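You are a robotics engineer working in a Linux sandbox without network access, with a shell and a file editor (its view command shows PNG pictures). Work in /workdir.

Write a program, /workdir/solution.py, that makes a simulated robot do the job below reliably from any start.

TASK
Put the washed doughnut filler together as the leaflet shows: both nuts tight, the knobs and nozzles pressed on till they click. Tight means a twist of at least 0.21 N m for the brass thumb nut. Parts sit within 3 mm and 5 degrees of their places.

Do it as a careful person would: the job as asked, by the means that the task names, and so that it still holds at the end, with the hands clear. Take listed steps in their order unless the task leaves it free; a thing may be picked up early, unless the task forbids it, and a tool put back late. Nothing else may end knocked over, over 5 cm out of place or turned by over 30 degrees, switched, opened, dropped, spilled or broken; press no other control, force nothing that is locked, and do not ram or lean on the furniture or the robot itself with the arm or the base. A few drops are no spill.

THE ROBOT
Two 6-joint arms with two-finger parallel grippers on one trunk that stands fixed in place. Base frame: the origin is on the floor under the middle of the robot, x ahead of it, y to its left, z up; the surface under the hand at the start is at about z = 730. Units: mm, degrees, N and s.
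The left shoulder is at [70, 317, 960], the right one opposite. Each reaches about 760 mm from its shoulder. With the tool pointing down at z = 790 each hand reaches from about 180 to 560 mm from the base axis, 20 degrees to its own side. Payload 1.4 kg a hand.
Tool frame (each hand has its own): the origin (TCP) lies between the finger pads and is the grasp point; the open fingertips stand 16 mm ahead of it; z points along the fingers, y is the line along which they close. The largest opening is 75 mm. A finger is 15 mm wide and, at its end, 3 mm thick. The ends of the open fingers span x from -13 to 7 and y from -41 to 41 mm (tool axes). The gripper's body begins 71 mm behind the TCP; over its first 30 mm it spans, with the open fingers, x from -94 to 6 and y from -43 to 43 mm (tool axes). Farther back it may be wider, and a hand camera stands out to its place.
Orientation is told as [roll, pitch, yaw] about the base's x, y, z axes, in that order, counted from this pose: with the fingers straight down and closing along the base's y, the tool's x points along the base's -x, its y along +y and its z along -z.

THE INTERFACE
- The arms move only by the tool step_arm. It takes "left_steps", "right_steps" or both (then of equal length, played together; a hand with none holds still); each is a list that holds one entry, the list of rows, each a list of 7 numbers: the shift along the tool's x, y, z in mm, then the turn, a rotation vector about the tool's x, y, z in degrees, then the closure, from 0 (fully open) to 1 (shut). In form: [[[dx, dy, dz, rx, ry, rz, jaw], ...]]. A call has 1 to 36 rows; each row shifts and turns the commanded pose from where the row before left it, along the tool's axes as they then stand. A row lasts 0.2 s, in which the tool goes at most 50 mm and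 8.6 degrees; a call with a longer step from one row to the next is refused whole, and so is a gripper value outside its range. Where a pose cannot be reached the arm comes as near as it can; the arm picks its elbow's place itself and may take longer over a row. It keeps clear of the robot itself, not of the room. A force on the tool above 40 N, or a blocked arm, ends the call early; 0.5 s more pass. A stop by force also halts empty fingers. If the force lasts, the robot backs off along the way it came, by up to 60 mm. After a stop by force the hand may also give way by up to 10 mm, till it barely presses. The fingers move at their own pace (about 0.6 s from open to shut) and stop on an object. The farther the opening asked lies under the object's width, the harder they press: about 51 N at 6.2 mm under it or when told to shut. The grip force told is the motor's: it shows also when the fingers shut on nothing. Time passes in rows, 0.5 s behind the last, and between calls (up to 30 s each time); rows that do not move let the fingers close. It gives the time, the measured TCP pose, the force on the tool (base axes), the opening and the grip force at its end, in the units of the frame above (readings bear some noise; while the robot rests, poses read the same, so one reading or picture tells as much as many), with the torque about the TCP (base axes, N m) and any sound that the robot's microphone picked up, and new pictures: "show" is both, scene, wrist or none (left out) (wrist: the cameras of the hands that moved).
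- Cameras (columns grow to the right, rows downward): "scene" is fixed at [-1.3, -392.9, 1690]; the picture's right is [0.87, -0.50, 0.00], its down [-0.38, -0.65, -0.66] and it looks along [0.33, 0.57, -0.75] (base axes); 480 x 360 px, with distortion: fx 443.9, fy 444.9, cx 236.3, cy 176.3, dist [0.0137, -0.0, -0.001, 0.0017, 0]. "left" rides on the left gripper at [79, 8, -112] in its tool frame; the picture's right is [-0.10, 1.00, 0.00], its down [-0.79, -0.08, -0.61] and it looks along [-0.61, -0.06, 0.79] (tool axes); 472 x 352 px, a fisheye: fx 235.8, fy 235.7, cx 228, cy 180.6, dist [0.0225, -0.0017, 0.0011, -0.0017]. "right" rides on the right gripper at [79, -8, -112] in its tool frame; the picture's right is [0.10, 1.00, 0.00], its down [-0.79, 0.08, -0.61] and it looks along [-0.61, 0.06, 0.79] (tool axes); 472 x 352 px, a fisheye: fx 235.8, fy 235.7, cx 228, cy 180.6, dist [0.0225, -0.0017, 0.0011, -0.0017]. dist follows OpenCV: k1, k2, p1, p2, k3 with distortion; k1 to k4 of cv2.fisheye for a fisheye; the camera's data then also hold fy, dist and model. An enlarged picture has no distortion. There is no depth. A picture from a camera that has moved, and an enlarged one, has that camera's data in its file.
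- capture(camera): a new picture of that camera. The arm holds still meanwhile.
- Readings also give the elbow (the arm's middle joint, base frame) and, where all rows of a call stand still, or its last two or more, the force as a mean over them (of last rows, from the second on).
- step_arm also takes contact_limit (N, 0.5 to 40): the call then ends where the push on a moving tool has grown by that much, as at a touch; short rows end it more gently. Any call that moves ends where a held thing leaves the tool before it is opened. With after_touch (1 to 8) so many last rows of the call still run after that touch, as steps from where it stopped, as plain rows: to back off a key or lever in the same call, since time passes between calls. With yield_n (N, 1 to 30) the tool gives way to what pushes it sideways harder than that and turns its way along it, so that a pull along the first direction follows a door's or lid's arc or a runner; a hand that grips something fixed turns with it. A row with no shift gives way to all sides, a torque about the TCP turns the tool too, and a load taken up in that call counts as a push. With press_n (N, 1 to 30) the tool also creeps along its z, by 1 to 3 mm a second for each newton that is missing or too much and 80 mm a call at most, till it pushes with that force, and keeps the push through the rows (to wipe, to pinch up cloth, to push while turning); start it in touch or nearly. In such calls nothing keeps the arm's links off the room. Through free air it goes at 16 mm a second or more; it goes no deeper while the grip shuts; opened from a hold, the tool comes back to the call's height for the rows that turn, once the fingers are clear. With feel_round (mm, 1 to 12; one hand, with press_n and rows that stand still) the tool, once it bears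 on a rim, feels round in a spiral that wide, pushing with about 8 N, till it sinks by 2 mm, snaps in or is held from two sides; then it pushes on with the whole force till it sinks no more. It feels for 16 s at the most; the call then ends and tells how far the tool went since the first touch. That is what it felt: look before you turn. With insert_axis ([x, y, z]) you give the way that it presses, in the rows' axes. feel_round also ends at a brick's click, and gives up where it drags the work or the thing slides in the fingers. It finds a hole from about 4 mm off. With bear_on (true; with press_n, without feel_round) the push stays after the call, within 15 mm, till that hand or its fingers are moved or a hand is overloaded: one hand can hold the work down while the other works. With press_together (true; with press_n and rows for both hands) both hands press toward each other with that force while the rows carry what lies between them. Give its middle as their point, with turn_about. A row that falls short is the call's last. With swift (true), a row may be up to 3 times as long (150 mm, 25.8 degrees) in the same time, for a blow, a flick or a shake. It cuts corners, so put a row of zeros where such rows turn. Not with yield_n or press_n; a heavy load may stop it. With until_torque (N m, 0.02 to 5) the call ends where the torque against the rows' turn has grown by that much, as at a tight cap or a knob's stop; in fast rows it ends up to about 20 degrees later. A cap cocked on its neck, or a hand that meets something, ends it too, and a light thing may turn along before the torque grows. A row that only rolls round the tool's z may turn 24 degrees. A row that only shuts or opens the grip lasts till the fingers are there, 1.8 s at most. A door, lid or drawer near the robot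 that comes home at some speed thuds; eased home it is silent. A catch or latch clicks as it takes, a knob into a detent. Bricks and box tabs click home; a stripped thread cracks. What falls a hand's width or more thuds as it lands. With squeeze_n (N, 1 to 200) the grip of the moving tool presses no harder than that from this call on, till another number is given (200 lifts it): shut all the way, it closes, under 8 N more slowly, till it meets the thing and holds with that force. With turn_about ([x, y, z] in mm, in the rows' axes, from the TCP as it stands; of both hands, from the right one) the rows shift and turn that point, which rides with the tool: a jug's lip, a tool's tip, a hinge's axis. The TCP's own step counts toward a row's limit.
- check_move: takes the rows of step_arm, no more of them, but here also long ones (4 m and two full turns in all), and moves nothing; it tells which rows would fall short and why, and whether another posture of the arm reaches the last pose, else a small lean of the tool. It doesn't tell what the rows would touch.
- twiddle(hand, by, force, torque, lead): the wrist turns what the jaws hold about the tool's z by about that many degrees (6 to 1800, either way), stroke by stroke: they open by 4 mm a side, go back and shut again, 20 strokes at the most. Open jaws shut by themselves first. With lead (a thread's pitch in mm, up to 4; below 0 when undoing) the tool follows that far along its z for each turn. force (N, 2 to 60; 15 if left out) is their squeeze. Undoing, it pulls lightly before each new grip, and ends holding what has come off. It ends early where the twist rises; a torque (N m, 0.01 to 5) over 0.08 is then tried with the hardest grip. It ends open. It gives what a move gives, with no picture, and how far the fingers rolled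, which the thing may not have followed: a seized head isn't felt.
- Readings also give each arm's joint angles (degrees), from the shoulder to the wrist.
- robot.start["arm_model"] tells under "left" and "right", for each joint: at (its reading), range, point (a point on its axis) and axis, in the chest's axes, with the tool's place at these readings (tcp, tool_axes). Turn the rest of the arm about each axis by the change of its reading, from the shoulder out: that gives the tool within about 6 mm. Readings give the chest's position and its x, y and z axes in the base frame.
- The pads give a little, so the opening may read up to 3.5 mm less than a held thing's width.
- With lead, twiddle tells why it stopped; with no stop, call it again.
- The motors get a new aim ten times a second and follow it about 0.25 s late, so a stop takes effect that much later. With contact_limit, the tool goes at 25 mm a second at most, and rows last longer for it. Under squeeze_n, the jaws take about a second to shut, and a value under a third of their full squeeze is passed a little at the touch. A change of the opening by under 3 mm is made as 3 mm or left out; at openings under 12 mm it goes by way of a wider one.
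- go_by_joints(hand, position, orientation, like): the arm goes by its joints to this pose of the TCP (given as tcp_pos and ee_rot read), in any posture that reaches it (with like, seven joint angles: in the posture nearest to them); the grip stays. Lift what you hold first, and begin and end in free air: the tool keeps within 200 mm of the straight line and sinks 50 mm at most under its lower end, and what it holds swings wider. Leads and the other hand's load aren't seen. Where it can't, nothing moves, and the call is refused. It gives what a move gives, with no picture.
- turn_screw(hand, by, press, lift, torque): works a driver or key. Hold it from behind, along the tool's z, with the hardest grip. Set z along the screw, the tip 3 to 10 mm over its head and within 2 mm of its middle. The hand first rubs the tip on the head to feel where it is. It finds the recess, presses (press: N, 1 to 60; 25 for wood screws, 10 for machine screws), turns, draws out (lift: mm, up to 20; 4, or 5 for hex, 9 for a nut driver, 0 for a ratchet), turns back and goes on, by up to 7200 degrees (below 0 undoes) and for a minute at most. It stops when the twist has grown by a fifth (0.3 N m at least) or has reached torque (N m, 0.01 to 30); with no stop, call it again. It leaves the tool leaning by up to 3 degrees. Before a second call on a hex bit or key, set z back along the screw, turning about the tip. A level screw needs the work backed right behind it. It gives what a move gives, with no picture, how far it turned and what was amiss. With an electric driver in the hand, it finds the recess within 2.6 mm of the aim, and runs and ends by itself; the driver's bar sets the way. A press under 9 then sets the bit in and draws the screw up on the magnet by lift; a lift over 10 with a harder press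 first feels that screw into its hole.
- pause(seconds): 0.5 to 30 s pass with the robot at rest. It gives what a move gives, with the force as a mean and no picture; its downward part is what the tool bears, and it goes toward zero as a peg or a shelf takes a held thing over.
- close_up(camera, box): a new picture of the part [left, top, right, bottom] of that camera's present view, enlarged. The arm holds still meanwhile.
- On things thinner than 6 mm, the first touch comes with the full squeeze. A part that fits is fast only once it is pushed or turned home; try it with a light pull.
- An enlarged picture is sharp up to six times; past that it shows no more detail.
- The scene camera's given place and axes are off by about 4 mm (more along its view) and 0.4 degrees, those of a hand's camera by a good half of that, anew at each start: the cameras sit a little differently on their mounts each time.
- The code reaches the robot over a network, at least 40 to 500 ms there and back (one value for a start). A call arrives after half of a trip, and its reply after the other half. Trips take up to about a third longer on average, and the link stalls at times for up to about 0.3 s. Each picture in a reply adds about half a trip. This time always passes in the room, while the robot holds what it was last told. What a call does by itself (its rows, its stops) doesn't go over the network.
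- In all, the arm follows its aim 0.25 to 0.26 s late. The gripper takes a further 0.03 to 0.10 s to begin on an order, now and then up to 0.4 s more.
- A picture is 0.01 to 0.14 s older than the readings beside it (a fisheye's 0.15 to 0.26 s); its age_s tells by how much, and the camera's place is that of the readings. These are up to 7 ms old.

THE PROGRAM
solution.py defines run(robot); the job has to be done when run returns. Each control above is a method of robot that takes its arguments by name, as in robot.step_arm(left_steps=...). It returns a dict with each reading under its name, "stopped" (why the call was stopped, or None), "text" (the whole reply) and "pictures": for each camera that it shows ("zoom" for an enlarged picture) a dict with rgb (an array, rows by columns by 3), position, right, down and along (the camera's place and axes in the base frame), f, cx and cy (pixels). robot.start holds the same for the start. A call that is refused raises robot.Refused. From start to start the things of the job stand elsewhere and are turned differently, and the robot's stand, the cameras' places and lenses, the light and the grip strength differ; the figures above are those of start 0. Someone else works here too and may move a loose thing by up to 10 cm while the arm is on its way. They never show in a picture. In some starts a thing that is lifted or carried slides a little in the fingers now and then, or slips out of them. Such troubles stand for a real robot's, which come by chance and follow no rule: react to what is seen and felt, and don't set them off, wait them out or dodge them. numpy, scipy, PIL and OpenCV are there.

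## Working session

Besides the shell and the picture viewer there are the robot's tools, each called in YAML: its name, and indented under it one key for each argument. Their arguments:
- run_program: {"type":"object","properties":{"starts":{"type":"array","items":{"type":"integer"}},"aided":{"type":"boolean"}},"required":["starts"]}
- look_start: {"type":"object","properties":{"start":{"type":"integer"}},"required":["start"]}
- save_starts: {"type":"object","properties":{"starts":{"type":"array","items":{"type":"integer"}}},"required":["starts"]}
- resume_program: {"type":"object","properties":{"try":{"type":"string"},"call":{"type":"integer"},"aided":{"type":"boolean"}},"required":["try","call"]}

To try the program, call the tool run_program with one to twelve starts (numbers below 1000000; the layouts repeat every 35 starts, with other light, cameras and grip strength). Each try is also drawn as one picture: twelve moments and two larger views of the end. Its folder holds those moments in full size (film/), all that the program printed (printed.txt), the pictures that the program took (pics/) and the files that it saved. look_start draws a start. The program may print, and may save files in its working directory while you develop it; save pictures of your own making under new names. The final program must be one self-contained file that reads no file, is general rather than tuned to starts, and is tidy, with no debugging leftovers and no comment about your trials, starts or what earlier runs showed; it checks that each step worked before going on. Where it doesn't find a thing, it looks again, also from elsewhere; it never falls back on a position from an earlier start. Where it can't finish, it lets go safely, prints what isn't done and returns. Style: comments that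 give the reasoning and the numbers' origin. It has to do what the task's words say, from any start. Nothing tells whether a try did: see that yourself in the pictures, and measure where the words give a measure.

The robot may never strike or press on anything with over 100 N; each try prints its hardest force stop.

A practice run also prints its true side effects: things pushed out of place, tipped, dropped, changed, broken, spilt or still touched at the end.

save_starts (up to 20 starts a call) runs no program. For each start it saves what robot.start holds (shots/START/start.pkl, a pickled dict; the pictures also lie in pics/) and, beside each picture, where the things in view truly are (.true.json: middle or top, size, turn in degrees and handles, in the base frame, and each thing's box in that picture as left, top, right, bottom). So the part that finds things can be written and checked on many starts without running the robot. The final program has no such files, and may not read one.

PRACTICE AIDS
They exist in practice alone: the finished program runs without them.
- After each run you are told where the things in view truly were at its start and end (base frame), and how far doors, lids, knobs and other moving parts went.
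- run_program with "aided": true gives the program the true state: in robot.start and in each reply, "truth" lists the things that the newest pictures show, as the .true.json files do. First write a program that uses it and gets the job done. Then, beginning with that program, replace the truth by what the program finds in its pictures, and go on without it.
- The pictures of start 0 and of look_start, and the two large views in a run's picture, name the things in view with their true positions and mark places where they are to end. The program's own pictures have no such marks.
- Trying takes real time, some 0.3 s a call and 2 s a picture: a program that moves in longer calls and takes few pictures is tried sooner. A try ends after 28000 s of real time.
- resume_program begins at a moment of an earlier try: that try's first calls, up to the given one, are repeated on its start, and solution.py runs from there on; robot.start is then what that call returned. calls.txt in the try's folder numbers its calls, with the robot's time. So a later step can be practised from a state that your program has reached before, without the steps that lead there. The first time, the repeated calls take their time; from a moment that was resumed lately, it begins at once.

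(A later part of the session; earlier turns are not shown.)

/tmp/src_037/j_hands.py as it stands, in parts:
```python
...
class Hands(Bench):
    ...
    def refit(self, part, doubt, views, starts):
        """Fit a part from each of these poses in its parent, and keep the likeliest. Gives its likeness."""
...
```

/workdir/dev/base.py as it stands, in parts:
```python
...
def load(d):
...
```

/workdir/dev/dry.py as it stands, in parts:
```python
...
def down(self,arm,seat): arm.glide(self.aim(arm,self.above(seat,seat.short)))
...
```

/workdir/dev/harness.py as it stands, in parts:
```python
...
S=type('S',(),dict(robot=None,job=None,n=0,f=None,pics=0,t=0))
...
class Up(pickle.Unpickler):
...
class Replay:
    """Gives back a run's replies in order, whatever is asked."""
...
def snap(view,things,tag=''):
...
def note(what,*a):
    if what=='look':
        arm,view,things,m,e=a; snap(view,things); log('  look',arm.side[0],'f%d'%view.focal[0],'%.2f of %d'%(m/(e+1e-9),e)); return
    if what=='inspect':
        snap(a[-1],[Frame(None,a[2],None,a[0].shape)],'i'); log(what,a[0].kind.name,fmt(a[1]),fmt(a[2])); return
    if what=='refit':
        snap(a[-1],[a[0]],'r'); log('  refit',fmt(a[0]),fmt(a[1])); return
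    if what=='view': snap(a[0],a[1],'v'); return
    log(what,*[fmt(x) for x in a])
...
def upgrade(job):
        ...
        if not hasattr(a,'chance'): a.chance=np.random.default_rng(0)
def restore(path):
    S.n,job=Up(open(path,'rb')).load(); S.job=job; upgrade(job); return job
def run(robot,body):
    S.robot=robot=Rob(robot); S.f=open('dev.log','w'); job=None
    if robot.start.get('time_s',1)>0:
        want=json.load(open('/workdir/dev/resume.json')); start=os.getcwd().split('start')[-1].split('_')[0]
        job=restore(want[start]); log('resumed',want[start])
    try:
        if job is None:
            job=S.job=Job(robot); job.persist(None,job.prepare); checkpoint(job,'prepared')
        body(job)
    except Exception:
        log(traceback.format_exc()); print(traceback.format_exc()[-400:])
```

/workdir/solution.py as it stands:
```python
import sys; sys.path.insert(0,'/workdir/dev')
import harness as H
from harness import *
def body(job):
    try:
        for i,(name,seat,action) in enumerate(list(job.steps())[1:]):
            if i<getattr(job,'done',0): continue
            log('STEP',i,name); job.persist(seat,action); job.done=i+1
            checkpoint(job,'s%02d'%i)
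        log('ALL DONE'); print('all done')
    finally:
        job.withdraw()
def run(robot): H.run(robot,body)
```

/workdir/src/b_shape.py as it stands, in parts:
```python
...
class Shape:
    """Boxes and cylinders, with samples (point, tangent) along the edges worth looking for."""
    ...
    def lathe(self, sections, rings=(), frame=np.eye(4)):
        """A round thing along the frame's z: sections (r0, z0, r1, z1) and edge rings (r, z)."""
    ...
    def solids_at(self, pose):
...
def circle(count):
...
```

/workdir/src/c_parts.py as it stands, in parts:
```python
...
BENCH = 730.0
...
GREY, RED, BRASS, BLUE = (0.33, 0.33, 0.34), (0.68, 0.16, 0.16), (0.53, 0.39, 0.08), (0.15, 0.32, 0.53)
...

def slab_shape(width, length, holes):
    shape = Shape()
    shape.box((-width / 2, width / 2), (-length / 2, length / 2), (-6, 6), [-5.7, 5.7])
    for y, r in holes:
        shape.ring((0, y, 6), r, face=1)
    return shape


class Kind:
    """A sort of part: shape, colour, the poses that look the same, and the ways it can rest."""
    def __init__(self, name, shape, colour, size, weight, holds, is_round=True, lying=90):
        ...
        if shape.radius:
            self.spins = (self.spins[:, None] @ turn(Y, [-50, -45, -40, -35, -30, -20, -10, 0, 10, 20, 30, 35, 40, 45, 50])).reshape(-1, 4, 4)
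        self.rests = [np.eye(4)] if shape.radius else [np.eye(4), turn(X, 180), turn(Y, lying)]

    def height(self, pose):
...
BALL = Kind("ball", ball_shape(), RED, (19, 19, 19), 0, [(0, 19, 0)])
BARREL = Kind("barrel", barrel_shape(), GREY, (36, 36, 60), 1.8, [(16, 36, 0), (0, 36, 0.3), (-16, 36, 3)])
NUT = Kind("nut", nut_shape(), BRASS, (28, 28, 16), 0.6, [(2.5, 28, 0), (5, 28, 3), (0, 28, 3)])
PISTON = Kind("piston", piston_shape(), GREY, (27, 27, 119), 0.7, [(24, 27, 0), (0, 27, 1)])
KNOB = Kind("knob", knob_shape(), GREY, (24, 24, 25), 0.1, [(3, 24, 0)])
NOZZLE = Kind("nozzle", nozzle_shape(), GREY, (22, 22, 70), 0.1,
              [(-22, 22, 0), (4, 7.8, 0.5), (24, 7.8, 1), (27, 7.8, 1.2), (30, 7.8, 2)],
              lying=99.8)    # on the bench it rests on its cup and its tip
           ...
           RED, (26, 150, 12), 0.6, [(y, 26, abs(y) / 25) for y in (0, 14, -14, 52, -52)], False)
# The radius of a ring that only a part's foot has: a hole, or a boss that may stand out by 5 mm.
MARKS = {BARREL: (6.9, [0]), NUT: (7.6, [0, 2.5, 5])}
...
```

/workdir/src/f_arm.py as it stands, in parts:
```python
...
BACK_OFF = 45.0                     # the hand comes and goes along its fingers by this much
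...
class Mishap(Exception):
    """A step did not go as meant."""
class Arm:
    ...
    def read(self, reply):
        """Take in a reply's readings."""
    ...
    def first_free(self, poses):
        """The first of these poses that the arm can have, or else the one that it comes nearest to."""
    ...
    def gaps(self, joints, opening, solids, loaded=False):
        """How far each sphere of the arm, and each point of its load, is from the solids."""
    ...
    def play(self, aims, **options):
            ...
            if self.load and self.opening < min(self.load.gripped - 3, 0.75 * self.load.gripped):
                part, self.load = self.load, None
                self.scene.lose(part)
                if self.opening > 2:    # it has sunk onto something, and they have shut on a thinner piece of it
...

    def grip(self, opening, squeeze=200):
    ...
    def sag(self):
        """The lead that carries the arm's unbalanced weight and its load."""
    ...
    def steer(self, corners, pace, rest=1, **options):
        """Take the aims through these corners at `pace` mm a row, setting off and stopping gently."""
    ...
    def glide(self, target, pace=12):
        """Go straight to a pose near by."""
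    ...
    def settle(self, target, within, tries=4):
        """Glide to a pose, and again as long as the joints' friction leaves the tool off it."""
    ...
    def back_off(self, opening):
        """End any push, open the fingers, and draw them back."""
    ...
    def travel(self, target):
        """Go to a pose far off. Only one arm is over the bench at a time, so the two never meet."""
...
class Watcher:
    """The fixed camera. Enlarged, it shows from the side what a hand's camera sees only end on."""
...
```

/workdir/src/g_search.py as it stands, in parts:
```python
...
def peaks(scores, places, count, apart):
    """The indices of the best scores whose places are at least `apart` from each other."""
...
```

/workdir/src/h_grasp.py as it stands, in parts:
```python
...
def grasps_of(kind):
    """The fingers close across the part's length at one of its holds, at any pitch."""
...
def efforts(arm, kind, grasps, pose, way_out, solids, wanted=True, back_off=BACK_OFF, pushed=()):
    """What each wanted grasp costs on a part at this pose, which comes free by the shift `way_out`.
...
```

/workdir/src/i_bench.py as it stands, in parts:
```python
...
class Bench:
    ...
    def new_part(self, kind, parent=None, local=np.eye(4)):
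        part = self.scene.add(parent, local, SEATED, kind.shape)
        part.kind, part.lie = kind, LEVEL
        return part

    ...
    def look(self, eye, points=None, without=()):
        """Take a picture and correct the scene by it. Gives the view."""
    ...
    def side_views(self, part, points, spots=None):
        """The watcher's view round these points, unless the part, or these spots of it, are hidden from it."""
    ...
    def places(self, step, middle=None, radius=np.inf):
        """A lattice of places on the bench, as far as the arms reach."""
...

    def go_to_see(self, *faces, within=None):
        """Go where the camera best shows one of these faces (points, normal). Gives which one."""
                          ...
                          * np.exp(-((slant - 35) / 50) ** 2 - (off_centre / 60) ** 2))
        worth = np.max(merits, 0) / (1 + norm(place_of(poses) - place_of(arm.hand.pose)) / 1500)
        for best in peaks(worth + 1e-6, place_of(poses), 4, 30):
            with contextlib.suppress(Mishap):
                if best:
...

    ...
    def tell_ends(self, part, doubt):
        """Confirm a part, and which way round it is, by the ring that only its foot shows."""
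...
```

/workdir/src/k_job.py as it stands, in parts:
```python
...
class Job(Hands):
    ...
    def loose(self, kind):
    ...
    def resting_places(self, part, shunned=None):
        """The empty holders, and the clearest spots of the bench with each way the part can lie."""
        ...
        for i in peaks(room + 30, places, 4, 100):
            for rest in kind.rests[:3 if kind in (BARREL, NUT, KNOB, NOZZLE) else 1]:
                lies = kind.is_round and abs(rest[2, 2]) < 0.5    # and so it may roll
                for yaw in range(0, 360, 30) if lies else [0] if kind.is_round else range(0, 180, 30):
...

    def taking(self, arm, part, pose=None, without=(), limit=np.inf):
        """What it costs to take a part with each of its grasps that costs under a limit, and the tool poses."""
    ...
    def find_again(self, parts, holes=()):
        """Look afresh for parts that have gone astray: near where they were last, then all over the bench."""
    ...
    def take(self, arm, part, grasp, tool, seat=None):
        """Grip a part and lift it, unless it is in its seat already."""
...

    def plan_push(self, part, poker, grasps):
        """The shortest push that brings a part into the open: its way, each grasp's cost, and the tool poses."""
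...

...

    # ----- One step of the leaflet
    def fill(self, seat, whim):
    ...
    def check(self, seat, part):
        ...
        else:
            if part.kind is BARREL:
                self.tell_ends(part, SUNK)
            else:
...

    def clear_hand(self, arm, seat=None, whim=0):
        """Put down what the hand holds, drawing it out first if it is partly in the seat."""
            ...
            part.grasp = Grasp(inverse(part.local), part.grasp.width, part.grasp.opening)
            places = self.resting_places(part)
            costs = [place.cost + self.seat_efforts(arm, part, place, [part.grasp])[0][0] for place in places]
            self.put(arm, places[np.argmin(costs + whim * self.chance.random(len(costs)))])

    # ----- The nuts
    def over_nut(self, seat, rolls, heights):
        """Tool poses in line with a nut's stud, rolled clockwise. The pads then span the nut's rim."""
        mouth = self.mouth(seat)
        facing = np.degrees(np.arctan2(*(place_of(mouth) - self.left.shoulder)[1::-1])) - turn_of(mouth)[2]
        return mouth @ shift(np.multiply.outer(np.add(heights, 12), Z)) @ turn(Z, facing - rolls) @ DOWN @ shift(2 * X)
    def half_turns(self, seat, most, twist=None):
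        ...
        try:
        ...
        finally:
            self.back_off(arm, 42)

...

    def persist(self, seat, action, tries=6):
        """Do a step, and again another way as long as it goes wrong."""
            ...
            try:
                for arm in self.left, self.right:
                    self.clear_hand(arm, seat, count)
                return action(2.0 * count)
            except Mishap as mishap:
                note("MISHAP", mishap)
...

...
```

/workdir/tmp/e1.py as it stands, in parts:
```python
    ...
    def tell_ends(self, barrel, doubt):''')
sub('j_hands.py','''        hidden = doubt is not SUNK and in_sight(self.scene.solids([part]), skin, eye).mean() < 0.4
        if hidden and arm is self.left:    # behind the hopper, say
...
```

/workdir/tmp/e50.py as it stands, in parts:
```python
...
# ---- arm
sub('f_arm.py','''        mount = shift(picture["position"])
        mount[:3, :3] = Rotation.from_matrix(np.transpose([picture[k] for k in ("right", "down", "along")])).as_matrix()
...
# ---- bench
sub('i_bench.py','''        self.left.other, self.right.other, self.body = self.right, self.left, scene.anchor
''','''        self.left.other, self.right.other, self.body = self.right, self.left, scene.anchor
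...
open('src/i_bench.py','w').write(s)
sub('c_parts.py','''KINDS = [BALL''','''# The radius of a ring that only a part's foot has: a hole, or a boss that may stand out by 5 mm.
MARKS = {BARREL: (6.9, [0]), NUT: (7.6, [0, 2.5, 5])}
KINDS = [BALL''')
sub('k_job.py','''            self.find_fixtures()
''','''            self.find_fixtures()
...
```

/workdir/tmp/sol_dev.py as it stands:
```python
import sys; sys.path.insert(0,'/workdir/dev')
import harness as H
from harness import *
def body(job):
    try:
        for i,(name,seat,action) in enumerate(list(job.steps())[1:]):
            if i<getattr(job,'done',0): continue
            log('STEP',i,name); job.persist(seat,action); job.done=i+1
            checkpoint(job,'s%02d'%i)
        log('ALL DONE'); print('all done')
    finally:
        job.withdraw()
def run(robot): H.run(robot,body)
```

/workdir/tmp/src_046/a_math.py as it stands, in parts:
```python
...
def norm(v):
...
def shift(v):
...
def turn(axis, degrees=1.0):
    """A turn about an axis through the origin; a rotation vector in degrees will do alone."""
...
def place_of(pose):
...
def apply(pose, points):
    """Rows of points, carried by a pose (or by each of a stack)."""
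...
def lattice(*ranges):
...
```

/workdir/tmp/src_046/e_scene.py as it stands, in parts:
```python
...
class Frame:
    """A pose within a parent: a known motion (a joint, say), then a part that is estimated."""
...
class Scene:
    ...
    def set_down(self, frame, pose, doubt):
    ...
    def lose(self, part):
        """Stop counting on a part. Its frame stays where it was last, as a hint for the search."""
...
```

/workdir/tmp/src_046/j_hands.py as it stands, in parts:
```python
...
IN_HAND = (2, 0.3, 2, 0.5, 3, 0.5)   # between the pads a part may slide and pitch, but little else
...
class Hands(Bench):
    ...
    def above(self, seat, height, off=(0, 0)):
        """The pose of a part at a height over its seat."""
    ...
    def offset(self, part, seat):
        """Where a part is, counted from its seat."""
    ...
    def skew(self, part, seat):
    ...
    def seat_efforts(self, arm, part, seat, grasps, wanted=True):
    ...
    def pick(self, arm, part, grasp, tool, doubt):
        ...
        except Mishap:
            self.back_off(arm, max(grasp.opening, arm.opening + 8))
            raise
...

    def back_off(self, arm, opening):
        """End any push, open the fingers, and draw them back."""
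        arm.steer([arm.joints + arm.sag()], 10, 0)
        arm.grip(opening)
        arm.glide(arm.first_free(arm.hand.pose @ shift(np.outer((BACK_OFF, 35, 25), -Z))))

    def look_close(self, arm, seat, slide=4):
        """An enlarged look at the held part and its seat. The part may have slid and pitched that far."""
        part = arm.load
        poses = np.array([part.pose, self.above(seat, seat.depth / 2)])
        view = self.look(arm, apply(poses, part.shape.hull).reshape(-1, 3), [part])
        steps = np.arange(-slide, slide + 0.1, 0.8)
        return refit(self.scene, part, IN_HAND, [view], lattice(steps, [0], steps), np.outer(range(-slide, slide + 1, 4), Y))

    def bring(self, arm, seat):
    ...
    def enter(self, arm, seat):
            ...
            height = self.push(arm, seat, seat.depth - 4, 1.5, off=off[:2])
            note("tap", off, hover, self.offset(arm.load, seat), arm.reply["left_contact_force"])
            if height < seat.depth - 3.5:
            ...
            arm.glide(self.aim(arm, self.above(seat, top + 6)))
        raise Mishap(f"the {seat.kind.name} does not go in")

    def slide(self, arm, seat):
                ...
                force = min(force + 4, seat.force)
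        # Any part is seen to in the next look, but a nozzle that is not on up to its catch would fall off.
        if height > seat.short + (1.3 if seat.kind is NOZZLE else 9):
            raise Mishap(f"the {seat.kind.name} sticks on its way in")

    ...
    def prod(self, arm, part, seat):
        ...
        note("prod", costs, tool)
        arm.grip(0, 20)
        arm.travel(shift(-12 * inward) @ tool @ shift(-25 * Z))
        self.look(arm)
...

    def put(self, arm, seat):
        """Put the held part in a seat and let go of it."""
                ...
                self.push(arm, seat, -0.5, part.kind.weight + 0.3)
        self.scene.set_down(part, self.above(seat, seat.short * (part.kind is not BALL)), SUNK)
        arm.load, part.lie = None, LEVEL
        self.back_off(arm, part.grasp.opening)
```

```bash
cd /workdir && cat > tmp/e51.py <<'E'
import sys; sys.path.insert(0,'dev'); from ed import sub
sub('j_hands.py','''            self.back_off(arm, max(grasp.opening, arm.opening + 8))''','''            arm.back_off(max(grasp.opening, arm.opening + 8))''')
sub('j_hands.py','''    def back_off(self, arm, opening):
        """End any push, open the fingers, and draw them back."""
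        arm.steer([arm.joints + arm.sag()], 10, 0)
        arm.grip(opening)
        arm.glide(arm.first_free(arm.hand.pose @ shift(np.outer((BACK_OFF, 35, 25), -Z))))

''','')
sub('j_hands.py','''        view = self.look(arm, apply(poses, part.shape.hull).reshape(-1, 3), [part])
        steps = np.arange(-slide, slide + 0.1, 0.8)
        return refit(self.scene, part, IN_HAND, [view], lattice(steps, [0], steps), np.outer(range(-slide, slide + 1, 4), Y))
''','''        points, steps = apply(poses, part.shape.hull).reshape(-1, 3), np.arange(-slide, slide + 0.1, 0.8)
        views = [self.look(arm, points, [part]), *self.side_views(part, points)]
        return refit(self.scene, part, IN_HAND, views, lattice(steps, [0], steps), np.outer(range(-slide, slide + 1, 4), Y))
''')
sub('j_hands.py','''"""An enlarged look at the held part and its seat.''','''"""Enlarged looks at the held part and its seat.''')
sub('j_hands.py','''            note("tap", off, hover,''','''            if seat.depth - 3.5 <= height < seat.depth - 1:    # it may be in, and only rubbing
                height = self.push(arm, seat, seat.depth - 5, min(seat.force, 5), off=off[:2])
            note("tap", off, hover,''')
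sub('j_hands.py','''        raise Mishap(f"the {seat.kind.name} does not go in")
''','''        if seat.kind is KNOB and arm.load.has_fallen:    # its ends look much alike
            arm.load.local = arm.load.local @ turn(X, 180)
        raise Mishap(f"the {seat.kind.name} does not go in")
''')
sub('j_hands.py','''        # Any part is seen to in the next look, but a nozzle that is not on up to its catch would fall off.
        if height > seat.short + (1.3 if seat.kind is NOZZLE else 9):
''','''        if seat.kind is NUT and height < -6.5:    # only its boss takes the thread
            arm.load.local = arm.load.local @ shift(5 * Z) @ turn(X, 180)
            raise Mishap("the nut is upside down")
        # Any part is seen to in the next look, but a nozzle that is not on up to its catch would fall off.
        if seat.kind is NOZZLE and seat.depth:
            self.look_close(arm, seat)
            height = self.offset(arm.load, seat)[2]
            note("on", self.offset(arm.load, seat), self.skew(arm.load, seat))
        if height > seat.short + (2 if seat.kind is NOZZLE else 9):
''')
sub('j_hands.py','''        arm.grip(0, 20)
        arm.travel(shift(-12 * inward)''','''        if arm.gaps(arm.joints, 0, self.scene.solids()).min() < 3:    # the nozzle is still between the fingers
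            self.go_to_see((apply(pose, part.shape.skin), Z), within=part, stay=False)
        arm.grip(0, 20)
        arm.travel(shift(-12 * inward)''')
sub('j_hands.py','''        self.scene.set_down(part, self.above(seat, seat.short * (part.kind is not BALL)), SUNK)
        arm.load, part.lie = None, LEVEL
        self.back_off(arm, part.grasp.opening)
''','''        self.scene.set_down(part, self.above(seat, seat.short * bool(seat.force)), SUNK)
        arm.load, part.lie = None, LEVEL
        arm.back_off(part.grasp.opening)
''')
sub('i_bench.py','''    def go_to_see(self, *faces, within=None):''','''    def go_to_see(self, *faces, within=None, stay=True):''')
sub('i_bench.py','''        worth = np.max(merits, 0) / (1 + norm(place_of(poses) - place_of(arm.hand.pose)) / 1500)
        for best in peaks(worth + 1e-6, place_of(poses), 4, 30):
''','''        worth = np.max(merits, 0) / (1 + norm(place_of(poses) - place_of(arm.hand.pose)) / 1500) + 1e-6
        worth[0] *= stay
        for best in peaks(worth, place_of(poses), 4, 30):
''')
sub('i_bench.py','''        part.kind, part.lie = kind, LEVEL
''','''        part.kind, part.lie, part.has_fallen = kind, LEVEL, False
''')
sub('f_arm.py','''                part, self.load = self.load, None
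''','''                part, self.load, self.load.has_fallen = self.load, None, True
'''.replace('part, self.load, self.load.has_fallen = self.load, None, True','part, self.load = self.load, None\n                part.has_fallen = True'))
sub('c_parts.py','''        self.rests = [np.eye(4)] if shape.radius else [np.eye(4), turn(X, 180), turn(Y, lying)]
''','''        # It rests upright, lying or, if it has no thin end, upside down.
        self.rests = [np.eye(4), turn(Y, lying), turn(X, 180)][:1 if shape.radius else 2 if size[2] > 2 * size[0] else 3]
''')
sub('c_parts.py','''# The radius of a ring that only''','''TIPS = Kind("fingertips", tips_shape(), GREY, (14, 14, 6), 0, [])    # the shut ones, as a thing to push with
# The radius of a ring that only''')
sub('c_parts.py','''def slab_shape(''','''def tips_shape():
    shape = Shape()
    shape.lathe([(4, -3, 4, 3)])
    return shape


def slab_shape(''')
sub('k_job.py','''            for rest in kind.rests[:3 if kind in (BARREL, NUT, KNOB, NOZZLE) else 1]:
''','''            for rest in kind.rests if kind.is_round else kind.rests[:1]:
''')
sub('k_job.py','''            self.back_off(arm, 42)''','''            arm.back_off(42)''')
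s=open('src/k_job.py').read(); a=s.index('    def plan_push'); b=s.index('    # ----- One step of the leaflet')
s=s[:a]+'''    def plan_push(self, part, poker=None, grasps=POKES):
        """The shortest push with a poker or the fingertips that brings a part into the open.

        Gives its way, each grasp's cost and the tool poses, or None.
        """
        kind, solids, middle = poker.kind if poker else TIPS, self.scene.solids([part, poker]), place_of(part.pose)
        raised = [solid for solid in solids if place_of(solid[0])[2] > BENCH]
        hull, plans, pokes = apply(part.pose, part.shape.hull), [(np.inf,)], {}
        for far in 30, 55, 80, 105, 130:
            for i, way in enumerate(circle(24)):
                track = np.linspace(0, far, far // 8)[:, None, None] * way
                # The poker stands 5 mm behind the part, with its foot 4 mm over the part's.
                behind = hull[np.abs((hull - middle) @ np.cross(Z, way)) < kind.size[0] / 2 + 8]
                start = middle - (((middle - behind) @ way).max() + 5 + kind.size[0] / 2) * way
                start += (4 + kind.size[2] / 2 - part.kind.height(part.pose)) * Z
                starts = shift(start + np.outer((0, 3, -3, 6, -6), np.cross(Z, way)))    # off centre, along a wall
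                rooms = [gap(raised, apply(start, kind.shape.hull) + track[:6], 4).min() for start in starts]
                room, start = max(rooms), starts[np.argmax(rooms)]
                if room > 0.5 and (gap(raised, hull + track) > gap(raised, hull, 3) - 1).all():
                    if i not in pokes:
                        pokes[i] = efforts(self.left, kind, grasps, start, 40 * way, solids,
                                           pushed=part.shape.solids_at(part.pose))
                    if np.isfinite(pokes[i][0].min()):
                        then = self.taking(self.left, part, shift(far * way) @ part.pose, [poker], 3)[0].min()
                        plans.append((then + pokes[i][0].min() + far / 25 + 4 - room, len(plans), way, *pokes[i]))
            if min(plans)[0] < 6 + far / 15:
                break
        note("push", kind.name, min(plans)[0], far, min(plans)[2:3])
        return min(plans)[2:] if np.isfinite(min(plans)[0]) else None

    def take_poker(self, part):
        """Take a piston as a longer finger, held so that it can push this part."""
        arm, grasps = self.left, grasps_of(PISTON)
        options = [(*self.taking(arm, poker), poker) for poker in self.loose(PISTON) if poker is not part]
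        if options:
            costs, tools, poker = min(options, key=lambda option: option[0].min())
            push = self.plan_push(part, poker, grasps)
            if push and np.isfinite((costs + push[1]).min()):
                best = (costs + push[1]).argmin()
                self.take(arm, poker, grasps[best], tools[best])

    def sweep(self, part):
        """Push a part out of a nook with the fingertips or, where the hand has no room, with a piston."""
        arm = self.left
        for _ in range(6):
            push = None if arm.load else self.plan_push(part)
            if not push and not arm.load:
                self.take_poker(part)
            if arm.load:
                push = self.plan_push(part, arm.load, [arm.load.grasp])
            if not push:
                self.scene.lose(part)    # another look may tell otherwise
                raise Mishap(f"the {part.kind.name} lies where it cannot be got at")
            way, tool = push[0], push[2][push[1].argmin()]
            up = 25 * (Z if arm.load else -tool[:3, 2])
            if not arm.load:
                arm.grip(0, 20)
            arm.travel(shift(up) @ tool)
            self.look(arm)
            arm.settle(tool, 1.5)
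            # Round on round, the part would slip aside on a longer push. Going slowly lets no ball run on.
            arm.glide(shift(35 * way) @ tool, 2)
            arm.glide(shift(28 * way + up) @ tool)
            self.scene.set_down(part, shift(30 * way) @ part.pose, LEVEL)
            self.scene.lose(part)
            self.find_again([part])
            if part not in self.scene.things or self.taking(arm, part, without=[arm.load], limit=3)[0].min() < 8:
                break
        self.clear_hand(arm)

'''+s[b:]
open('src/k_job.py','w').write(s)
sub('k_job.py','''            if part.kind is BARREL:
                self.tell_ends(part, SUNK)''','''            if part.kind is BARREL:
                self.tell_ends(part, SUNK)''')
sub('k_job.py','''            places = self.resting_places(part)
            costs = [place.cost + self.seat_efforts(arm, part, place, [part.grasp])[0][0] for place in places]
            self.put(arm, places[np.argmin(costs + whim * self.chance.random(len(costs)))])
''','''            places = self.resting_places(part)
            for short in 0, 3, 7, 15:    # fingers that reach lower than the part have to let it go from above
                for place in places:
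                    place.short, place.force = short, place.force * (not short)
                costs = [place.cost + self.seat_efforts(arm, part, place, [part.grasp])[0][0] for place in places]
                if np.isfinite(min(costs)):
                    break
            self.put(arm, places[np.argmin(costs + whim * self.chance.random(len(costs)))])
''')
sub('k_job.py','''                for arm in self.left, self.right:
                    self.clear_hand(arm, seat, count)
''','''                for arm in self.left, self.right:
                    arm.margin = np.interp(count, (1, 4), (0.8, -0.7))    # as nothing else helps, let it graze
                    self.clear_hand(arm, seat, count)
''')
sub('k_job.py','''tries=6):''','''tries=8):''')
sub('k_job.py','''                return action(2.0 * count)''','''                return action(2.0 * min(count, 4))''')
s=open('dev/harness.py').read()
s=s.replace('''        snap(a[-1],[Frame(None,a[2],None,a[0].shape)],'i'); log''','''        [snap(v,[Frame(None,a[2],None,a[0].shape)],'i'+'s'*i) for i,v in enumerate(a[-1])]; log''')
s=s.replace('''        snap(a[-1],[a[0]],'r'); log''','''        [snap(v,[a[0]],'r'+'s'*i) for i,v in enumerate(a[-1])]; log''')
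s=s.replace('''def restore(path):
    S.n,job=Up(open(path,'rb')).load(); S.job=job; upgrade(job); return job''','''def restore(path):
    S.n,job=Up(open(path,'rb')).load(); S.job=job; upgrade(job)
    if not hasattr(job,'watcher'):
        r=type('R',(),dict(start=Replay(os.path.dirname(path)).start)); job.watcher=Watcher(r,job.scene,(job.left,job.right)); job.watcher.robot=S.robot
        for a in job.left,job.right: a.margin=0.8; a.lens.screens=[]
        for p in job.parts: p.has_fallen=False
        for v in job.views: v.screens=[]
    return job''')
s=s.replace('''        body(job)
''','''        if job.watcher.white is None:
            for reach in 280,130: job.look(job.watcher,apply(job.body.pose,reach*circle(8)+50*Z))
        body(job)
''')
open('dev/harness.py','w').write(s)
E
python tmp/e51.py && cat dev/dry.py; grep -n "body(job)" -B4 dev/harness.py
```

```text
"""Dry run of the geometry (plans and travels) from a checkpoint. dry.py RUNGLOB [ck] [-v]"""
import sys; sys.path.insert(0,'/workdir/dev')
import harness as H
from harness import *
V='-v' in sys.argv; OUT=[]; GEN=[]
def teleport(arm,j):
    arm.joints=arm.aims=np.array(j)
    for link,m in zip(arm.links,LINKS@turn(AXES,arm.joints)): link.motion=m
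def follow(self,corners,pace,**o): teleport(self,corners[-1])
def grip(self,opening,squeeze=200): self.jaw=1-opening/75; self.opening=opening
Arm.follow=follow; Arm.grip=grip; Arm.steer=lambda *a,**k:None; Arm.settle=lambda s,t,*a:s.glide(t)
def pick(self,arm,part,grasp,tool,doubt):
    arm.grip(grasp.opening); arm.travel(tool@shift(-BACK_OFF*Z)); arm.glide(tool); arm.grip(grasp.width)
    arm.load,part.grasp=part,grasp; self.scene.reset(part,arm.hand,inverse(grasp.pose),IN_HAND)
def down(self,arm,seat): arm.glide(self.aim(arm,self.above(seat,seat.short)))
def again(self,parts,holes=()):
    for p in parts:
        if p.parent: self.scene.things.append(p); self.left.travel(self.vantages(self.left)[0])
Job.pick=pick; Job.look_close=lambda *a:1; Job.confirm=Job.look=Job.enter=Job.click=lambda *a,**k:None; Job.slide=down; Job.push=lambda s,a,seat,*x:down(s,a,seat); Job.find_again=again
def nt(what,*a):
    if what=='plan': OUT.append('%.0f%s%s'%(a[2],'r' if a[0]=='right' else '','>' if a[1] else ''))
    if what=='room': OUT.append('[room %s]'%' '.join('%d%s'%(n,p.kind.name) for n,p in a[0]))
    if what=='push': OUT.append('[push %d]'%a[1])
    if what=='travel': GEN.append(a)
    if V and what!='inhand': print('   ',what,*[fmt(x) for x in a])
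H.note=nt
def dry(job):
    sc=job.scene; last=None; arm=job.left
    for seat in job.seats:
        if seat.part: continue
        OUT.append(' '+(seat.kind.name[:3]+':' if seat.kind is not last else '')); last=seat.kind
        try:
            if not job.loose(seat.kind): raise Mishap('none')
            part=job.transfer(job.loose(seat.kind),seat,0)
            if seat.kind is NOZZLE:
                inward=-job.mouth(seat)[:3,2]; costs,tools=efforts(arm,NOZZLE,PRODS,part.pose,-12*inward,sc.solids([part]))
                if not np.isfinite(costs.min()): raise Mishap('prod')
                arm.grip(0); arm.travel(shift(-12*inward)@tools[costs.argmin()]@shift(-25*Z))
        except Mishap as m:
            OUT.append('!!'+str(m)[:30]); part=job.left.load or (job.loose(seat.kind) or [None])[0]
            if part: OUT.append(str(np.round(place_of(inverse(job.body.pose)@part.pose))))
            job.left.load=job.right.load=None; teleport(job.left,joints_of(tool_at(job.left,25,260,1000,0),job.left.shoulder))
        if part: sc.set_down(part,job.above(seat,-7.8*(seat.kind is NUT)),SUNK); seat.part=part
    g=np.array(GEN); txt=''.join(OUT)+' | gen %.1f max %d len %.0f'%(g[:,0].mean(),g[:,0].max(),g[:,1].mean()); OUT.clear(); GEN.clear(); return txt
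if __name__=='__main__':
    a=[x for x in sys.argv[1:] if x!='-v']
    for d in sorted(glob.glob('/workdir/runs/'+a[0])):
        p=d+'/ck_%s.pkl'%(a[1] if len(a)>1 else 'prepared')
        if os.path.exists(p):
            t=time.time(); job=restore(p); print(os.path.basename(d),'x%.0f'%job.body.pose[0,3],dry(job),'%.0fs'%(time.time()-t),flush=True)
124-        if job is None:
125-            job=S.job=Job(robot); job.persist(None,job.prepare); checkpoint(job,'prepared')
126-        if job.watcher.white is None:
127-            for reach in 280,130: job.look(job.watcher,apply(job.body.pose,reach*circle(8)+50*Z))
128:        body(job)
```

```bash
cd /workdir && sed -i "s/OUT.append('\[push %d\]'%a\[1\])/OUT.append('[%s %s %d]'%(a[0][:3],'%.0f'%a[1],a[2]))/" dev/dry.py && (python dev/dry.py '046_start2*' > tmp/dry1.txt 2>&1 &) ; python dev/dry.py '046_start[13-9]*' > tmp/dry2.txt 2>&1; sleep 45; cat tmp/dry1.txt tmp/dry2.txt
```

```text
046_start20 x462  bal:1 [room 1piston]3>2 [room ][fin inf 130][pis inf 130]!!the ball lies where it cannot  bar:0 0 0 pla:0 nut:1 1 pis:3 3 3 bar:5 kno:0 0 0 noz:2 3 3 | gen 0.1 max 2 len 480 27s
046_start21 x431  bal:1 1 [room ][fin inf 130][pis 5 30][pis 5 30]1 bar:0 1 3 pla:0 nut:[room ][fin inf 130][pis 7 30][pis 7 30]3 [room ][fin inf 130][pis 7 30][pis 7 30]3 pis:3 3 3 bar:7 kno:0 0 0 noz:2 2 2 | gen 0.3 max 2 len 576 45s
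046_start22 x423  bal:1 1 2 bar:0 1 [room 1piston]3>1 pla:0 nut:0 0 pis:3 3 3 bar:4 kno:0 0 0 noz:2 6>2 6>2 | gen 0.1 max 2 len 489 40s
046_start23 x431  bal:1 1 2 bar:0 0 1 pla:0 nut:1 [room ][fin inf 130][pis 6 55][pis 6 55][pis 2 30]2 pis:3 4 4 bar:5 kno:0 0 0 noz:2 5 8 | gen 0.2 max 3 len 560 30s
046_start24 x419  bal:1 1 1 bar:1 2 7>2 pla:0 nut:0 1 pis:3 3 3 bar:4 kno:0 0 0 noz:8>2 8>2 10>3 | gen 0.2 max 4 len 547 55s
046_start25 x388  bal:1 2 [room 3piston]3>[room 2piston]3>[room 1piston]3>8 bar:0 1 1 pla:0 nut:1 1 pis:3 3 3 bar:6 kno:0 0 0 noz:3 7>4 7>4 | gen 0.2 max 3 len 474 47s
046_start109 x394  bal:1 1 1 bar:0 0 1 pla:0 nut:0 0 pis:3 3 3 bar:7 kno:0 0 0 noz:3 7>3 7>3 | gen 0.2 max 2 len 492 37s
046_start35 x371  bal:1 1 4 bar:0 0 1 pla:0 nut:1 2 pis:3 3 3 bar:4 kno:0 0 0 noz:5 8>5 8>4 | gen 0.4 max 5 len 555 38s
046_start77 x422  bal:1 1 2 bar:0 [room 1piston]3>11>4 [room ][fin inf 130][pis 3 30][pis 3 30]2 pla:0 nut:1 [room ][fin inf 130][pis 8 80][pis 8 80][pis 8 30][room 1piston]3>3 pis:3 3 3 bar:5 kno:0 0 0 noz:2 4 5 | gen 0.4 max 3 len 576 55s
046_start78 x352  bal:1 1 6 bar:0 0 0 pla:0 nut:0 4 pis:3 3 3 bar:7 kno:0 0 0 noz:5 9>5 9>5 | gen 0.4 max 5 len 515 33s
046_start83 x417  bal:1 1 4 bar:0 1 1 pla:0 nut:0 1 pis:3 3 3 bar:4 kno:0 0 0 noz:8>3 9>2 9>2 | gen 0.7 max 19 len 589 49s
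```

```bash
cd /workdir && sed -e "s/            if i<getattr(job,'done',0): continue/            if i<getattr(job,'done',0) or i>3: continue/" tmp/sol_dev.py > solution.py
```

```text
(no output)
```

run_program:
  starts: [25,14,44]

```text
start 25: the program ran to its end; ended at 415 s after 239 calls; force stops 0; side effects: none; picture: runs/048_start25/film.png
truly, at the start (base frame, mm): red valve ball middle [233.0, 343.0, 739.0], turned -174.0 degrees; steel barrel middle [565.0, 337.0, 760.0], turned -97.0 degrees; white piston middle [451.0, 531.0, 796.0], turned -87.0 degrees; red valve ball middle [429.0, 374.0, 739.0], turned -54.0 degrees; steel barrel middle [512.0, 609.0, 760.0], turned 28.0 degrees; white piston middle [454.0, 476.0, 796.0], turned -87.0 degrees; red valve ball middle [310.0, 302.0, 739.0], turned -166.0 degrees; steel barrel middle [256.0, 253.0, 760.0], turned -97.0 degrees; white piston middle [457.0, 421.0, 796.0], turned -87.0 degrees; grey clamp plate middle [329.0, -107.0, 760.0], turned -13.0 degrees; red press bar middle [314.0, -173.0, 760.0], turned -13.0 degrees; black knob middle [286.0, 522.0, 763.0], turned -87.0 degrees; white nozzle middle [255.0, -14.0, 750.0], turned -103.0 degrees; black knob middle [289.0, 467.0, 762.0], turned -87.0 degrees; white nozzle middle [267.0, 40.0, 750.0], turned -103.0 degrees; black knob middle [292.0, 412.0, 762.0], turned -87.0 degrees
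truly, at the end (base frame, mm): white piston middle [246.0, 584.0, 790.0], turned -15.0 degrees; red valve ball middle [375.0, 170.0, 786.0], turned -53.0 degrees; steel barrel middle [512.0, 609.0, 760.0], turned 28.0 degrees; white piston middle [243.0, 642.0, 790.0], turned -15.0 degrees; red valve ball middle [374.0, 280.0, 786.0], turned -27.0 degrees; steel barrel middle [374.0, 225.0, 827.0], turned -23.0 degrees; white piston middle [306.0, 89.0, 790.0], turned -90.0 degrees; grey clamp plate middle [329.0, -107.0, 760.0], turned -13.0 degrees; red press bar middle [314.0, -173.0, 760.0], turned -13.0 degrees; black knob middle [286.0, 522.0, 763.0], turned -87.0 degrees; white nozzle middle [255.0, -14.0, 750.0], turned -103.0 degrees; black knob middle [289.0, 467.0, 762.0], turned -87.0 degrees; white nozzle middle [267.0, 40.0, 750.0], turned -103.0 degrees; black knob middle [292.0, 412.0, 762.0], turned -87.0 degrees; white nozzle middle [398.0, 10.0, 750.0], turned -103.0 degrees; brass thumb nut middle [283.0, 157.0, 738.0], turned -56.0 degrees
all done

start 14: the program ran to its end; ended at 299 s after 160 calls; force stops 0; side effects: none; picture: runs/048_start14/film.png
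truly, at the start (base frame, mm): red valve ball middle [616.0, 538.0, 739.0], turned 84.0 degrees; steel barrel middle [599.0, 419.0, 760.0], turned 7.0 degrees; white piston middle [512.0, 581.0, 796.0], turned -88.0 degrees; red valve ball middle [233.0, 565.0, 739.0], turned 36.0 degrees; steel barrel middle [355.0, 408.0, 760.0], turned -143.0 degrees; white piston middle [514.0, 527.0, 796.0], turned -88.0 degrees; red valve ball middle [229.0, 278.0, 739.0], turned 151.0 degrees; steel barrel middle [476.0, 666.0, 760.0], turned 34.0 degrees; white piston middle [515.0, 472.0, 796.0], turned -88.0 degrees; grey clamp plate middle [394.0, -77.0, 760.0], turned -1.0 degrees; red press bar middle [392.0, -145.0, 760.0], turned -1.0 degrees; black knob middle [347.0, 577.0, 763.0], turned -88.0 degrees; white nozzle middle [302.0, -1.0, 750.0], turned -91.0 degrees; black knob middle [349.0, 522.0, 762.0], turned -88.0 degrees; white nozzle middle [303.0, 54.0, 750.0], turned -91.0 degrees; black knob middle [350.0, 467.0, 762.0], turned -88.0 degrees
truly, at the end (base frame, mm): red valve ball middle [425.0, 219.0, 786.0], turned -60.0 degrees; steel barrel middle [599.0, 419.0, 760.0], turned 7.0 degrees; white piston middle [512.0, 581.0, 796.0], turned -88.0 degrees; steel barrel middle [425.0, 274.0, 827.0], turned 126.0 degrees; white piston middle [514.0, 527.0, 796.0], turned -88.0 degrees; red valve ball middle [425.0, 330.0, 786.0], turned 127.0 degrees; steel barrel middle [476.0, 666.0, 760.0], turned 34.0 degrees; white piston middle [515.0, 472.0, 796.0], turned -88.0 degrees; grey clamp plate middle [394.0, -77.0, 760.0], turned -1.0 degrees; red press bar middle [392.0, -145.0, 760.0], turned -1.0 degrees; black knob middle [347.0, 577.0, 763.0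], turned -88.0 degrees; white nozzle middle [302.0, -1.0, 750.0], turned -91.0 degrees; black knob middle [349.0, 522.0, 762.0], turned -88.0 degrees; white nozzle middle [303.0, 54.0, 750.0], turned -91.0 degrees; black knob middle [350.0, 467.0, 762.0], turned -88.0 degrees; white nozzle middle [438.0, 51.0, 750.0], turned -91.0 degrees
all done

start 44: the program ran to its end; ended at 370 s after 206 calls; force stops 0; side effects: none; picture: runs/048_start44/film.png
truly, at the start (base frame, mm): red valve ball middle [348.0, 436.0, 739.0], turned -8.0 degrees; steel barrel middle [336.0, 306.0, 760.0], turned 28.0 degrees; white piston middle [513.0, 598.0, 796.0], turned -86.0 degrees; red valve ball middle [488.0, 439.0, 739.0], turned 38.0 degrees; steel barrel middle [288.0, 371.0, 760.0], turned 170.0 degrees; white piston middle [516.0, 544.0, 796.0], turned -86.0 degrees; red valve ball middle [284.0, 280.0, 739.0], turned -53.0 degrees; steel barrel middle [612.0, 451.0, 760.0], turned -40.0 degrees; white piston middle [520.0, 489.0, 796.0], turned -86.0 degrees; grey clamp plate middle [465.0, -35.0, 760.0], turned -1.0 degrees; red press bar middle [464.0, -103.0, 760.0], turned -1.0 degrees; black knob middle [348.0, 588.0, 763.0], turned -86.0 degrees; white nozzle middle [373.0, 40.0, 750.0], turned -91.0 degrees; black knob middle [352.0, 533.0, 762.0], turned -86.0 degrees; white nozzle middle [374.0, 95.0, 750.0], turned -91.0 degrees; black knob middle [355.0, 478.0, 762.0], turned -86.0 degrees
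truly, at the end (base frame, mm): red valve ball middle [426.0, 330.0, 786.0], turned -152.0 degrees; steel barrel middle [336.0, 306.0, 760.0], turned 28.0 degrees; white piston middle [513.0, 598.0, 796.0], turned -86.0 degrees; red valve ball middle [425.0, 220.0, 786.0], turned -58.0 degrees; steel barrel middle [425.0, 276.0, 827.0], turned -115.0 degrees; white piston middle [516.0, 544.0, 796.0], turned -86.0 degrees; steel barrel middle [612.0, 451.0, 760.0], turned -40.0 degrees; white piston middle [326.0, 187.0, 790.0], turned -180.0 degrees; grey clamp plate middle [465.0, -35.0, 760.0], turned -1.0 degrees; red press bar middle [464.0, -103.0, 760.0], turned -1.0 degrees; black knob middle [348.0, 588.0, 763.0], turned -86.0 degrees; white nozzle middle [373.0, 40.0, 750.0], turned -91.0 degrees; black knob middle [352.0, 533.0, 762.0], turned -86.0 degrees; white nozzle middle [374.0, 95.0, 750.0], turned -91.0 degrees; black knob middle [355.0, 478.0, 762.0], turned -86.0 degrees; white nozzle middle [509.0, 93.0, 750.0], turned -91.0 degrees
all done
```

```bash
cd /workdir; cp tmp/sol_dev.py solution.py; for s in 25 14 44; do echo == $s; grep -e 'look s' runs/048_start$s/dev.log | awk '{printf "%s:%s:%s/%s ", $1,$7,$8,$10}'; echo; W=150 ./lg 048 $s | grep -e ends -e inhand -e MISHAP -e placed -e 'tap' -e push; done; W=150 ./lg 048 44 | grep refit | head -24
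```

```text
== 25
10:f705:0.59/1296 11:f1410:0.53/827 37:f2676:0.45/344 41:f2680:0.39/132 54:f2676:0.47/148 57:f2676:0.49/148 61:f2683:0.48/294 64:f2683:0.52/294 68:f2680:0.50/312 72:f2680:0.52/309 82:f2680:0.59/137 103:f2676:0.49/355 127:f2680:0.49/348 135:f2636:0.54/207 138:f2676:0.57/184 147:f2590:0.47/222 152:f2683:0.52/259 174:f2680:0.59/154 216:f2680:0.53/179 224:f2680:0.47/344 227:f2676:0.44/345 238:f2680:0.46/375 
50 ends nut(546,94,737|z 0,-0.01,1.00) 0 0.13
57 ends nut(295,155,737|z 0.01,-0.01,1.00) 0 0.13
64 ends barrel(528,607,760|z -0.01,0,1.00) 0 0.02
72 ends barrel(267,251,759|z 0,0,1.00) 0 0.05
77 ends barrel(579,333,760|z -0.01,0.01,1.00) 0 0.03
91 inhand [-0.64 0.03 -0.85 0. 0. -0. ] 5.29
116 inhand [ 0.72 0.04 -0.05 0. -0. -0. ] 5.34
138 inhand [-1.49 0. -2.57 -0.16 -0.28 -0. ] 20
161 inhand [-1.3 0.16 -2.08 -0.17 -1.3 -0.01] 10.86
183 inhand [ 1.03 0.18 -3.76 -0.08 -1.25 -0. ] 20
205 inhand [-0.6 0.01 -0.52 0. 0. 0. ] 4.97
227 inhand [ 0.1 -0.02 -0.31 -0.16 -0.29 -0. ] 14.17
230 tap [0. 0. 0.] [-0.64 0.44 10.9 ] [0.22 0.07 1.13] [0.40 -0.20 -0.80]
238 ends barrel(387,223,825|z 0,0,1.00) 0 0.04
238 placed [ 0.08 0.73 -0.86] 0.25
== 14
10:f693:0.69/1492 11:f1387:0.57/287 
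49 ends nut(294,187,737|z 0.01,-0.01,1.00) 0 0.12
55 ends nut(241,139,737|z 0.01,-0.01,1.00) 0 0.12
60 ends barrel(358,408,760|z -0.01,0.01,1.00) 0 0.03
66 ends barrel(602,419,759|z 0,-0.01,1.00) 0 0.04
72 ends barrel(479,668,759|z 0,-0.01,1.00) 0 0.04
86 inhand [ 0.32 0.1 -0.76 0. -0. 0. ] 0.79
106 inhand [ 0.15 0.06 0.05 0. -0. -0. ] 4.19
130 inhand [-0.03 0.04 -1.39 0. -0. -0. ] 4.63
149 inhand [-0.38 0.05 -0.22 0.18 -0.97 0. ] 13.79
151 tap [0. 0. 0.] [-0.27 0.27 10.95] [-0.72 0.81 1.17] [-4.60 -0.20 -0.70]
159 ends barrel(428,273,826|z 0.01,0,1.00) 0 0.02
159 placed [ 0.07 -0.4 0.07] 0.61
== 44
10:f632:0.68/1774 11:f1277:0.55/883 39:f2874:0.48/6 46:f2871:0.41/168 50:f2871:0.32/82 54:f2874:0.36/78 58:f2874:0.50/24 61:f2874:0.60/24 65:f2874:0.42/112 69:f2874:0.43/117 73:f2874:0.51/123 77:f2874:0.56/123 81:f2871:0.69/42 84:f2871:0.72/42 87:f2871:0.73/42 92:f2874:0.49/156 100:f2878:0.48/224 103:f2874:0.46/218 114:f2874:0.41/144 122:f2874:0.48/245 125:f2874:0.49/248 136:f2782:0.61/107 144:f2735:0.51/162 147:f2874:0.47/116 155:f2782:0.51/177 160:f2871:0.47/96 170:f2878:0.49/220 173:f2874:0.49/219 184:f2871:0.85/16 192:f2874:0.40/182 195:f2874:0.41/182 205:f2874:0.41/237 
54 ends nut(586,344,737|z 0.01,-0.01,1.00) 0 0.13
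61 ends nut(245,223,737|z 0,-0.01,1.00) 0 0.13
69 ends barrel(606,447,760|z -0.01,0.01,1.00) 0 0.03
77 ends barrel(329,302,758|z -0.01,0.01,1.00) 0 0.02
84 ends barrel(281,368,761|z 0,0.01,-1.00) 1 0.02
103 inhand [ 0.11 0.11 0.02 -0. -0. 0. ] 0.48
125 inhand [-1.49 0.07 -0.65 0. -0. -0. ] 4.11
147 inhand [-2.32 -0.06 -0.74 0.66 -0.06 -0.12] 20
173 inhand [ -1.22 0.12 0.11 -0. -12. -0. ] 4.71
195 inhand [-0.88 0.05 -1.33 0.21 -0.12 0. ] 14.27
197 tap [0. 0. 0.] [ 0.29 0.55 10.99] [ 0.45 -0.28 1.87] [1.30 0.10 -1.50]
205 ends barrel(418,272,826|z 0.01,-0.01,1.00) 0 0.06
205 placed [-0.53 0.66 -0.43] 0.85
54 refit nut(586,344,737|z 0.01,-0.01,1.00) [0.51 0.52 0.51 0.51 0.52 -0.54 -0.53]
61 refit nut(245,223,737|z 0,-0.01,1.00) [0.47 0.47 0.47 0.47 0.47 -0.43 -0.46]
69 refit barrel(606,447,760|z -0.01,0.01,1.00) [0.33 0.33 0.33 0.28 0.32 -0.31 -0.34]
77 refit barrel(329,302,758|z -0.01,0.01,1.00) [0.40 0.40 0.34 0.10 0.34 -0.28 -0.37]
84 refit barrel(281,368,761|z 0,0.01,-1.00) [0.34 0.34 0.33 0.33 0.11 -0.42 -0.44]
87 refit barrel(281,368,760|z 0,-0.01,1.00) [0.40 0.40 0.24 0.34 0.12 -0.46 -0.32]
92 refit ball(277,277,739|z 0,0,1.00) [0.42 0.43 0.40 0.43 0.39 -0.55 -0.20]
100 refit ball(418,272,836|z 0,0,1.00) [0.50 0.51 0.32 0.32 0.17 -0.49 -0.16]
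103 refit ball(417,272,826|z 0,0,1.00) [0.51 0.51 0.33 0.36 0.20 -0.54 -0.14]
114 refit ball(342,433,739|z 0,0,1.00) [0.43 0.45 0.34 0.24 0.35 -0.44 -0.23]
122 refit ball(418,326,835|z -0.05,-0.17,0.98) [0.55 0.54 0.50 0.38 0.17 -0.48 -0.22]
125 refit ball(419,327,826|z -0.05,-0.17,0.98) [0.41 0.41 0.46 0.27 0.35 -0.48 -0.03]
136 refit piston(514,485,795|z -0.01,0,1.00) [0.47 0.47 0.45 0.22 0.31 -0.51 0]
144 refit piston(319,179,806|z 0,-0.01,1.00) [0.29 0.35 0.16 0.09 0.34 -0.24 -0.26]
147 refit piston(319,182,796|z 0.01,0,1.00) [0.43 0.43 0.34 0.44 0.23 -0.31 -0.57]
155 refit piston(318,182,790|z 0,0,1.00) [0.33 0.32 0.24 0.30 0.31 -0.23 -0.58]
160 refit ball(482,434,739|z 0,0,1.00) [0.46 0.48 0.41 0.48 0.40 -0.43 -0.27]
170 refit ball(418,214,834|z 0,0.38,0.93) [0.20 0.36 0.33 0.28 0.17 -0.46 -0.04]
173 refit ball(417,216,826|z 0,0.38,0.93) [0.40 0.41 0.39 0.24 0.34 -0.53 -0.02]
184 refit barrel(282,368,759|z 0,0,1.00) [0.35 0.36 0.27 0.23 0.17 -0.36 -0.36]
192 refit barrel(420,274,851|z 0,0,1.00) [0.23 0.27 0.32 0.33 0.25 -0.29 -0.32]
195 refit barrel(418,272,839|z 0,0,1.00) [0.32 0.32 0.25 0.31 0.19 -0.33 -0.27]
205 refit barrel(418,272,826|z 0.01,-0.01,1.00) [0.33 0.31 0.20 0.30 0.22 -0.22 -0.45]
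```

```bash
cd /workdir && ls runs/048_start25/ov | grep rs | tr '\n' ' '; python - <<'E'
import cv2,numpy as np
fs=['048_start25/ov/0011.jpg','048_start25/ov/0138rs.jpg','048_start25/ov/0227.jpg','048_start25/ov/0227rs.jpg','048_start44/ov/0136rs.jpg','048_start44/ov/0195rs.jpg']
ims=[cv2.resize(np.clip(cv2.imread('runs/'+f)*1.4,0,255).astype(np.uint8),(400,400)) for f in fs]
cv2.imwrite('tmp/s.png',np.vstack([np.hstack(ims[:3]),np.hstack(ims[3:])]))
E
```

```text
0057rs.jpg 0064rs.jpg 0072rs.jpg 0082rs.jpg 0103rs.jpg 0127rs.jpg 0135rs.jpg 0138rs.jpg 0147rs.jpg 0152rs.jpg 0174rs.jpg 0216rs.jpg 0224rs.jpg 0227rs.jpg 0238rs.jpg 
```

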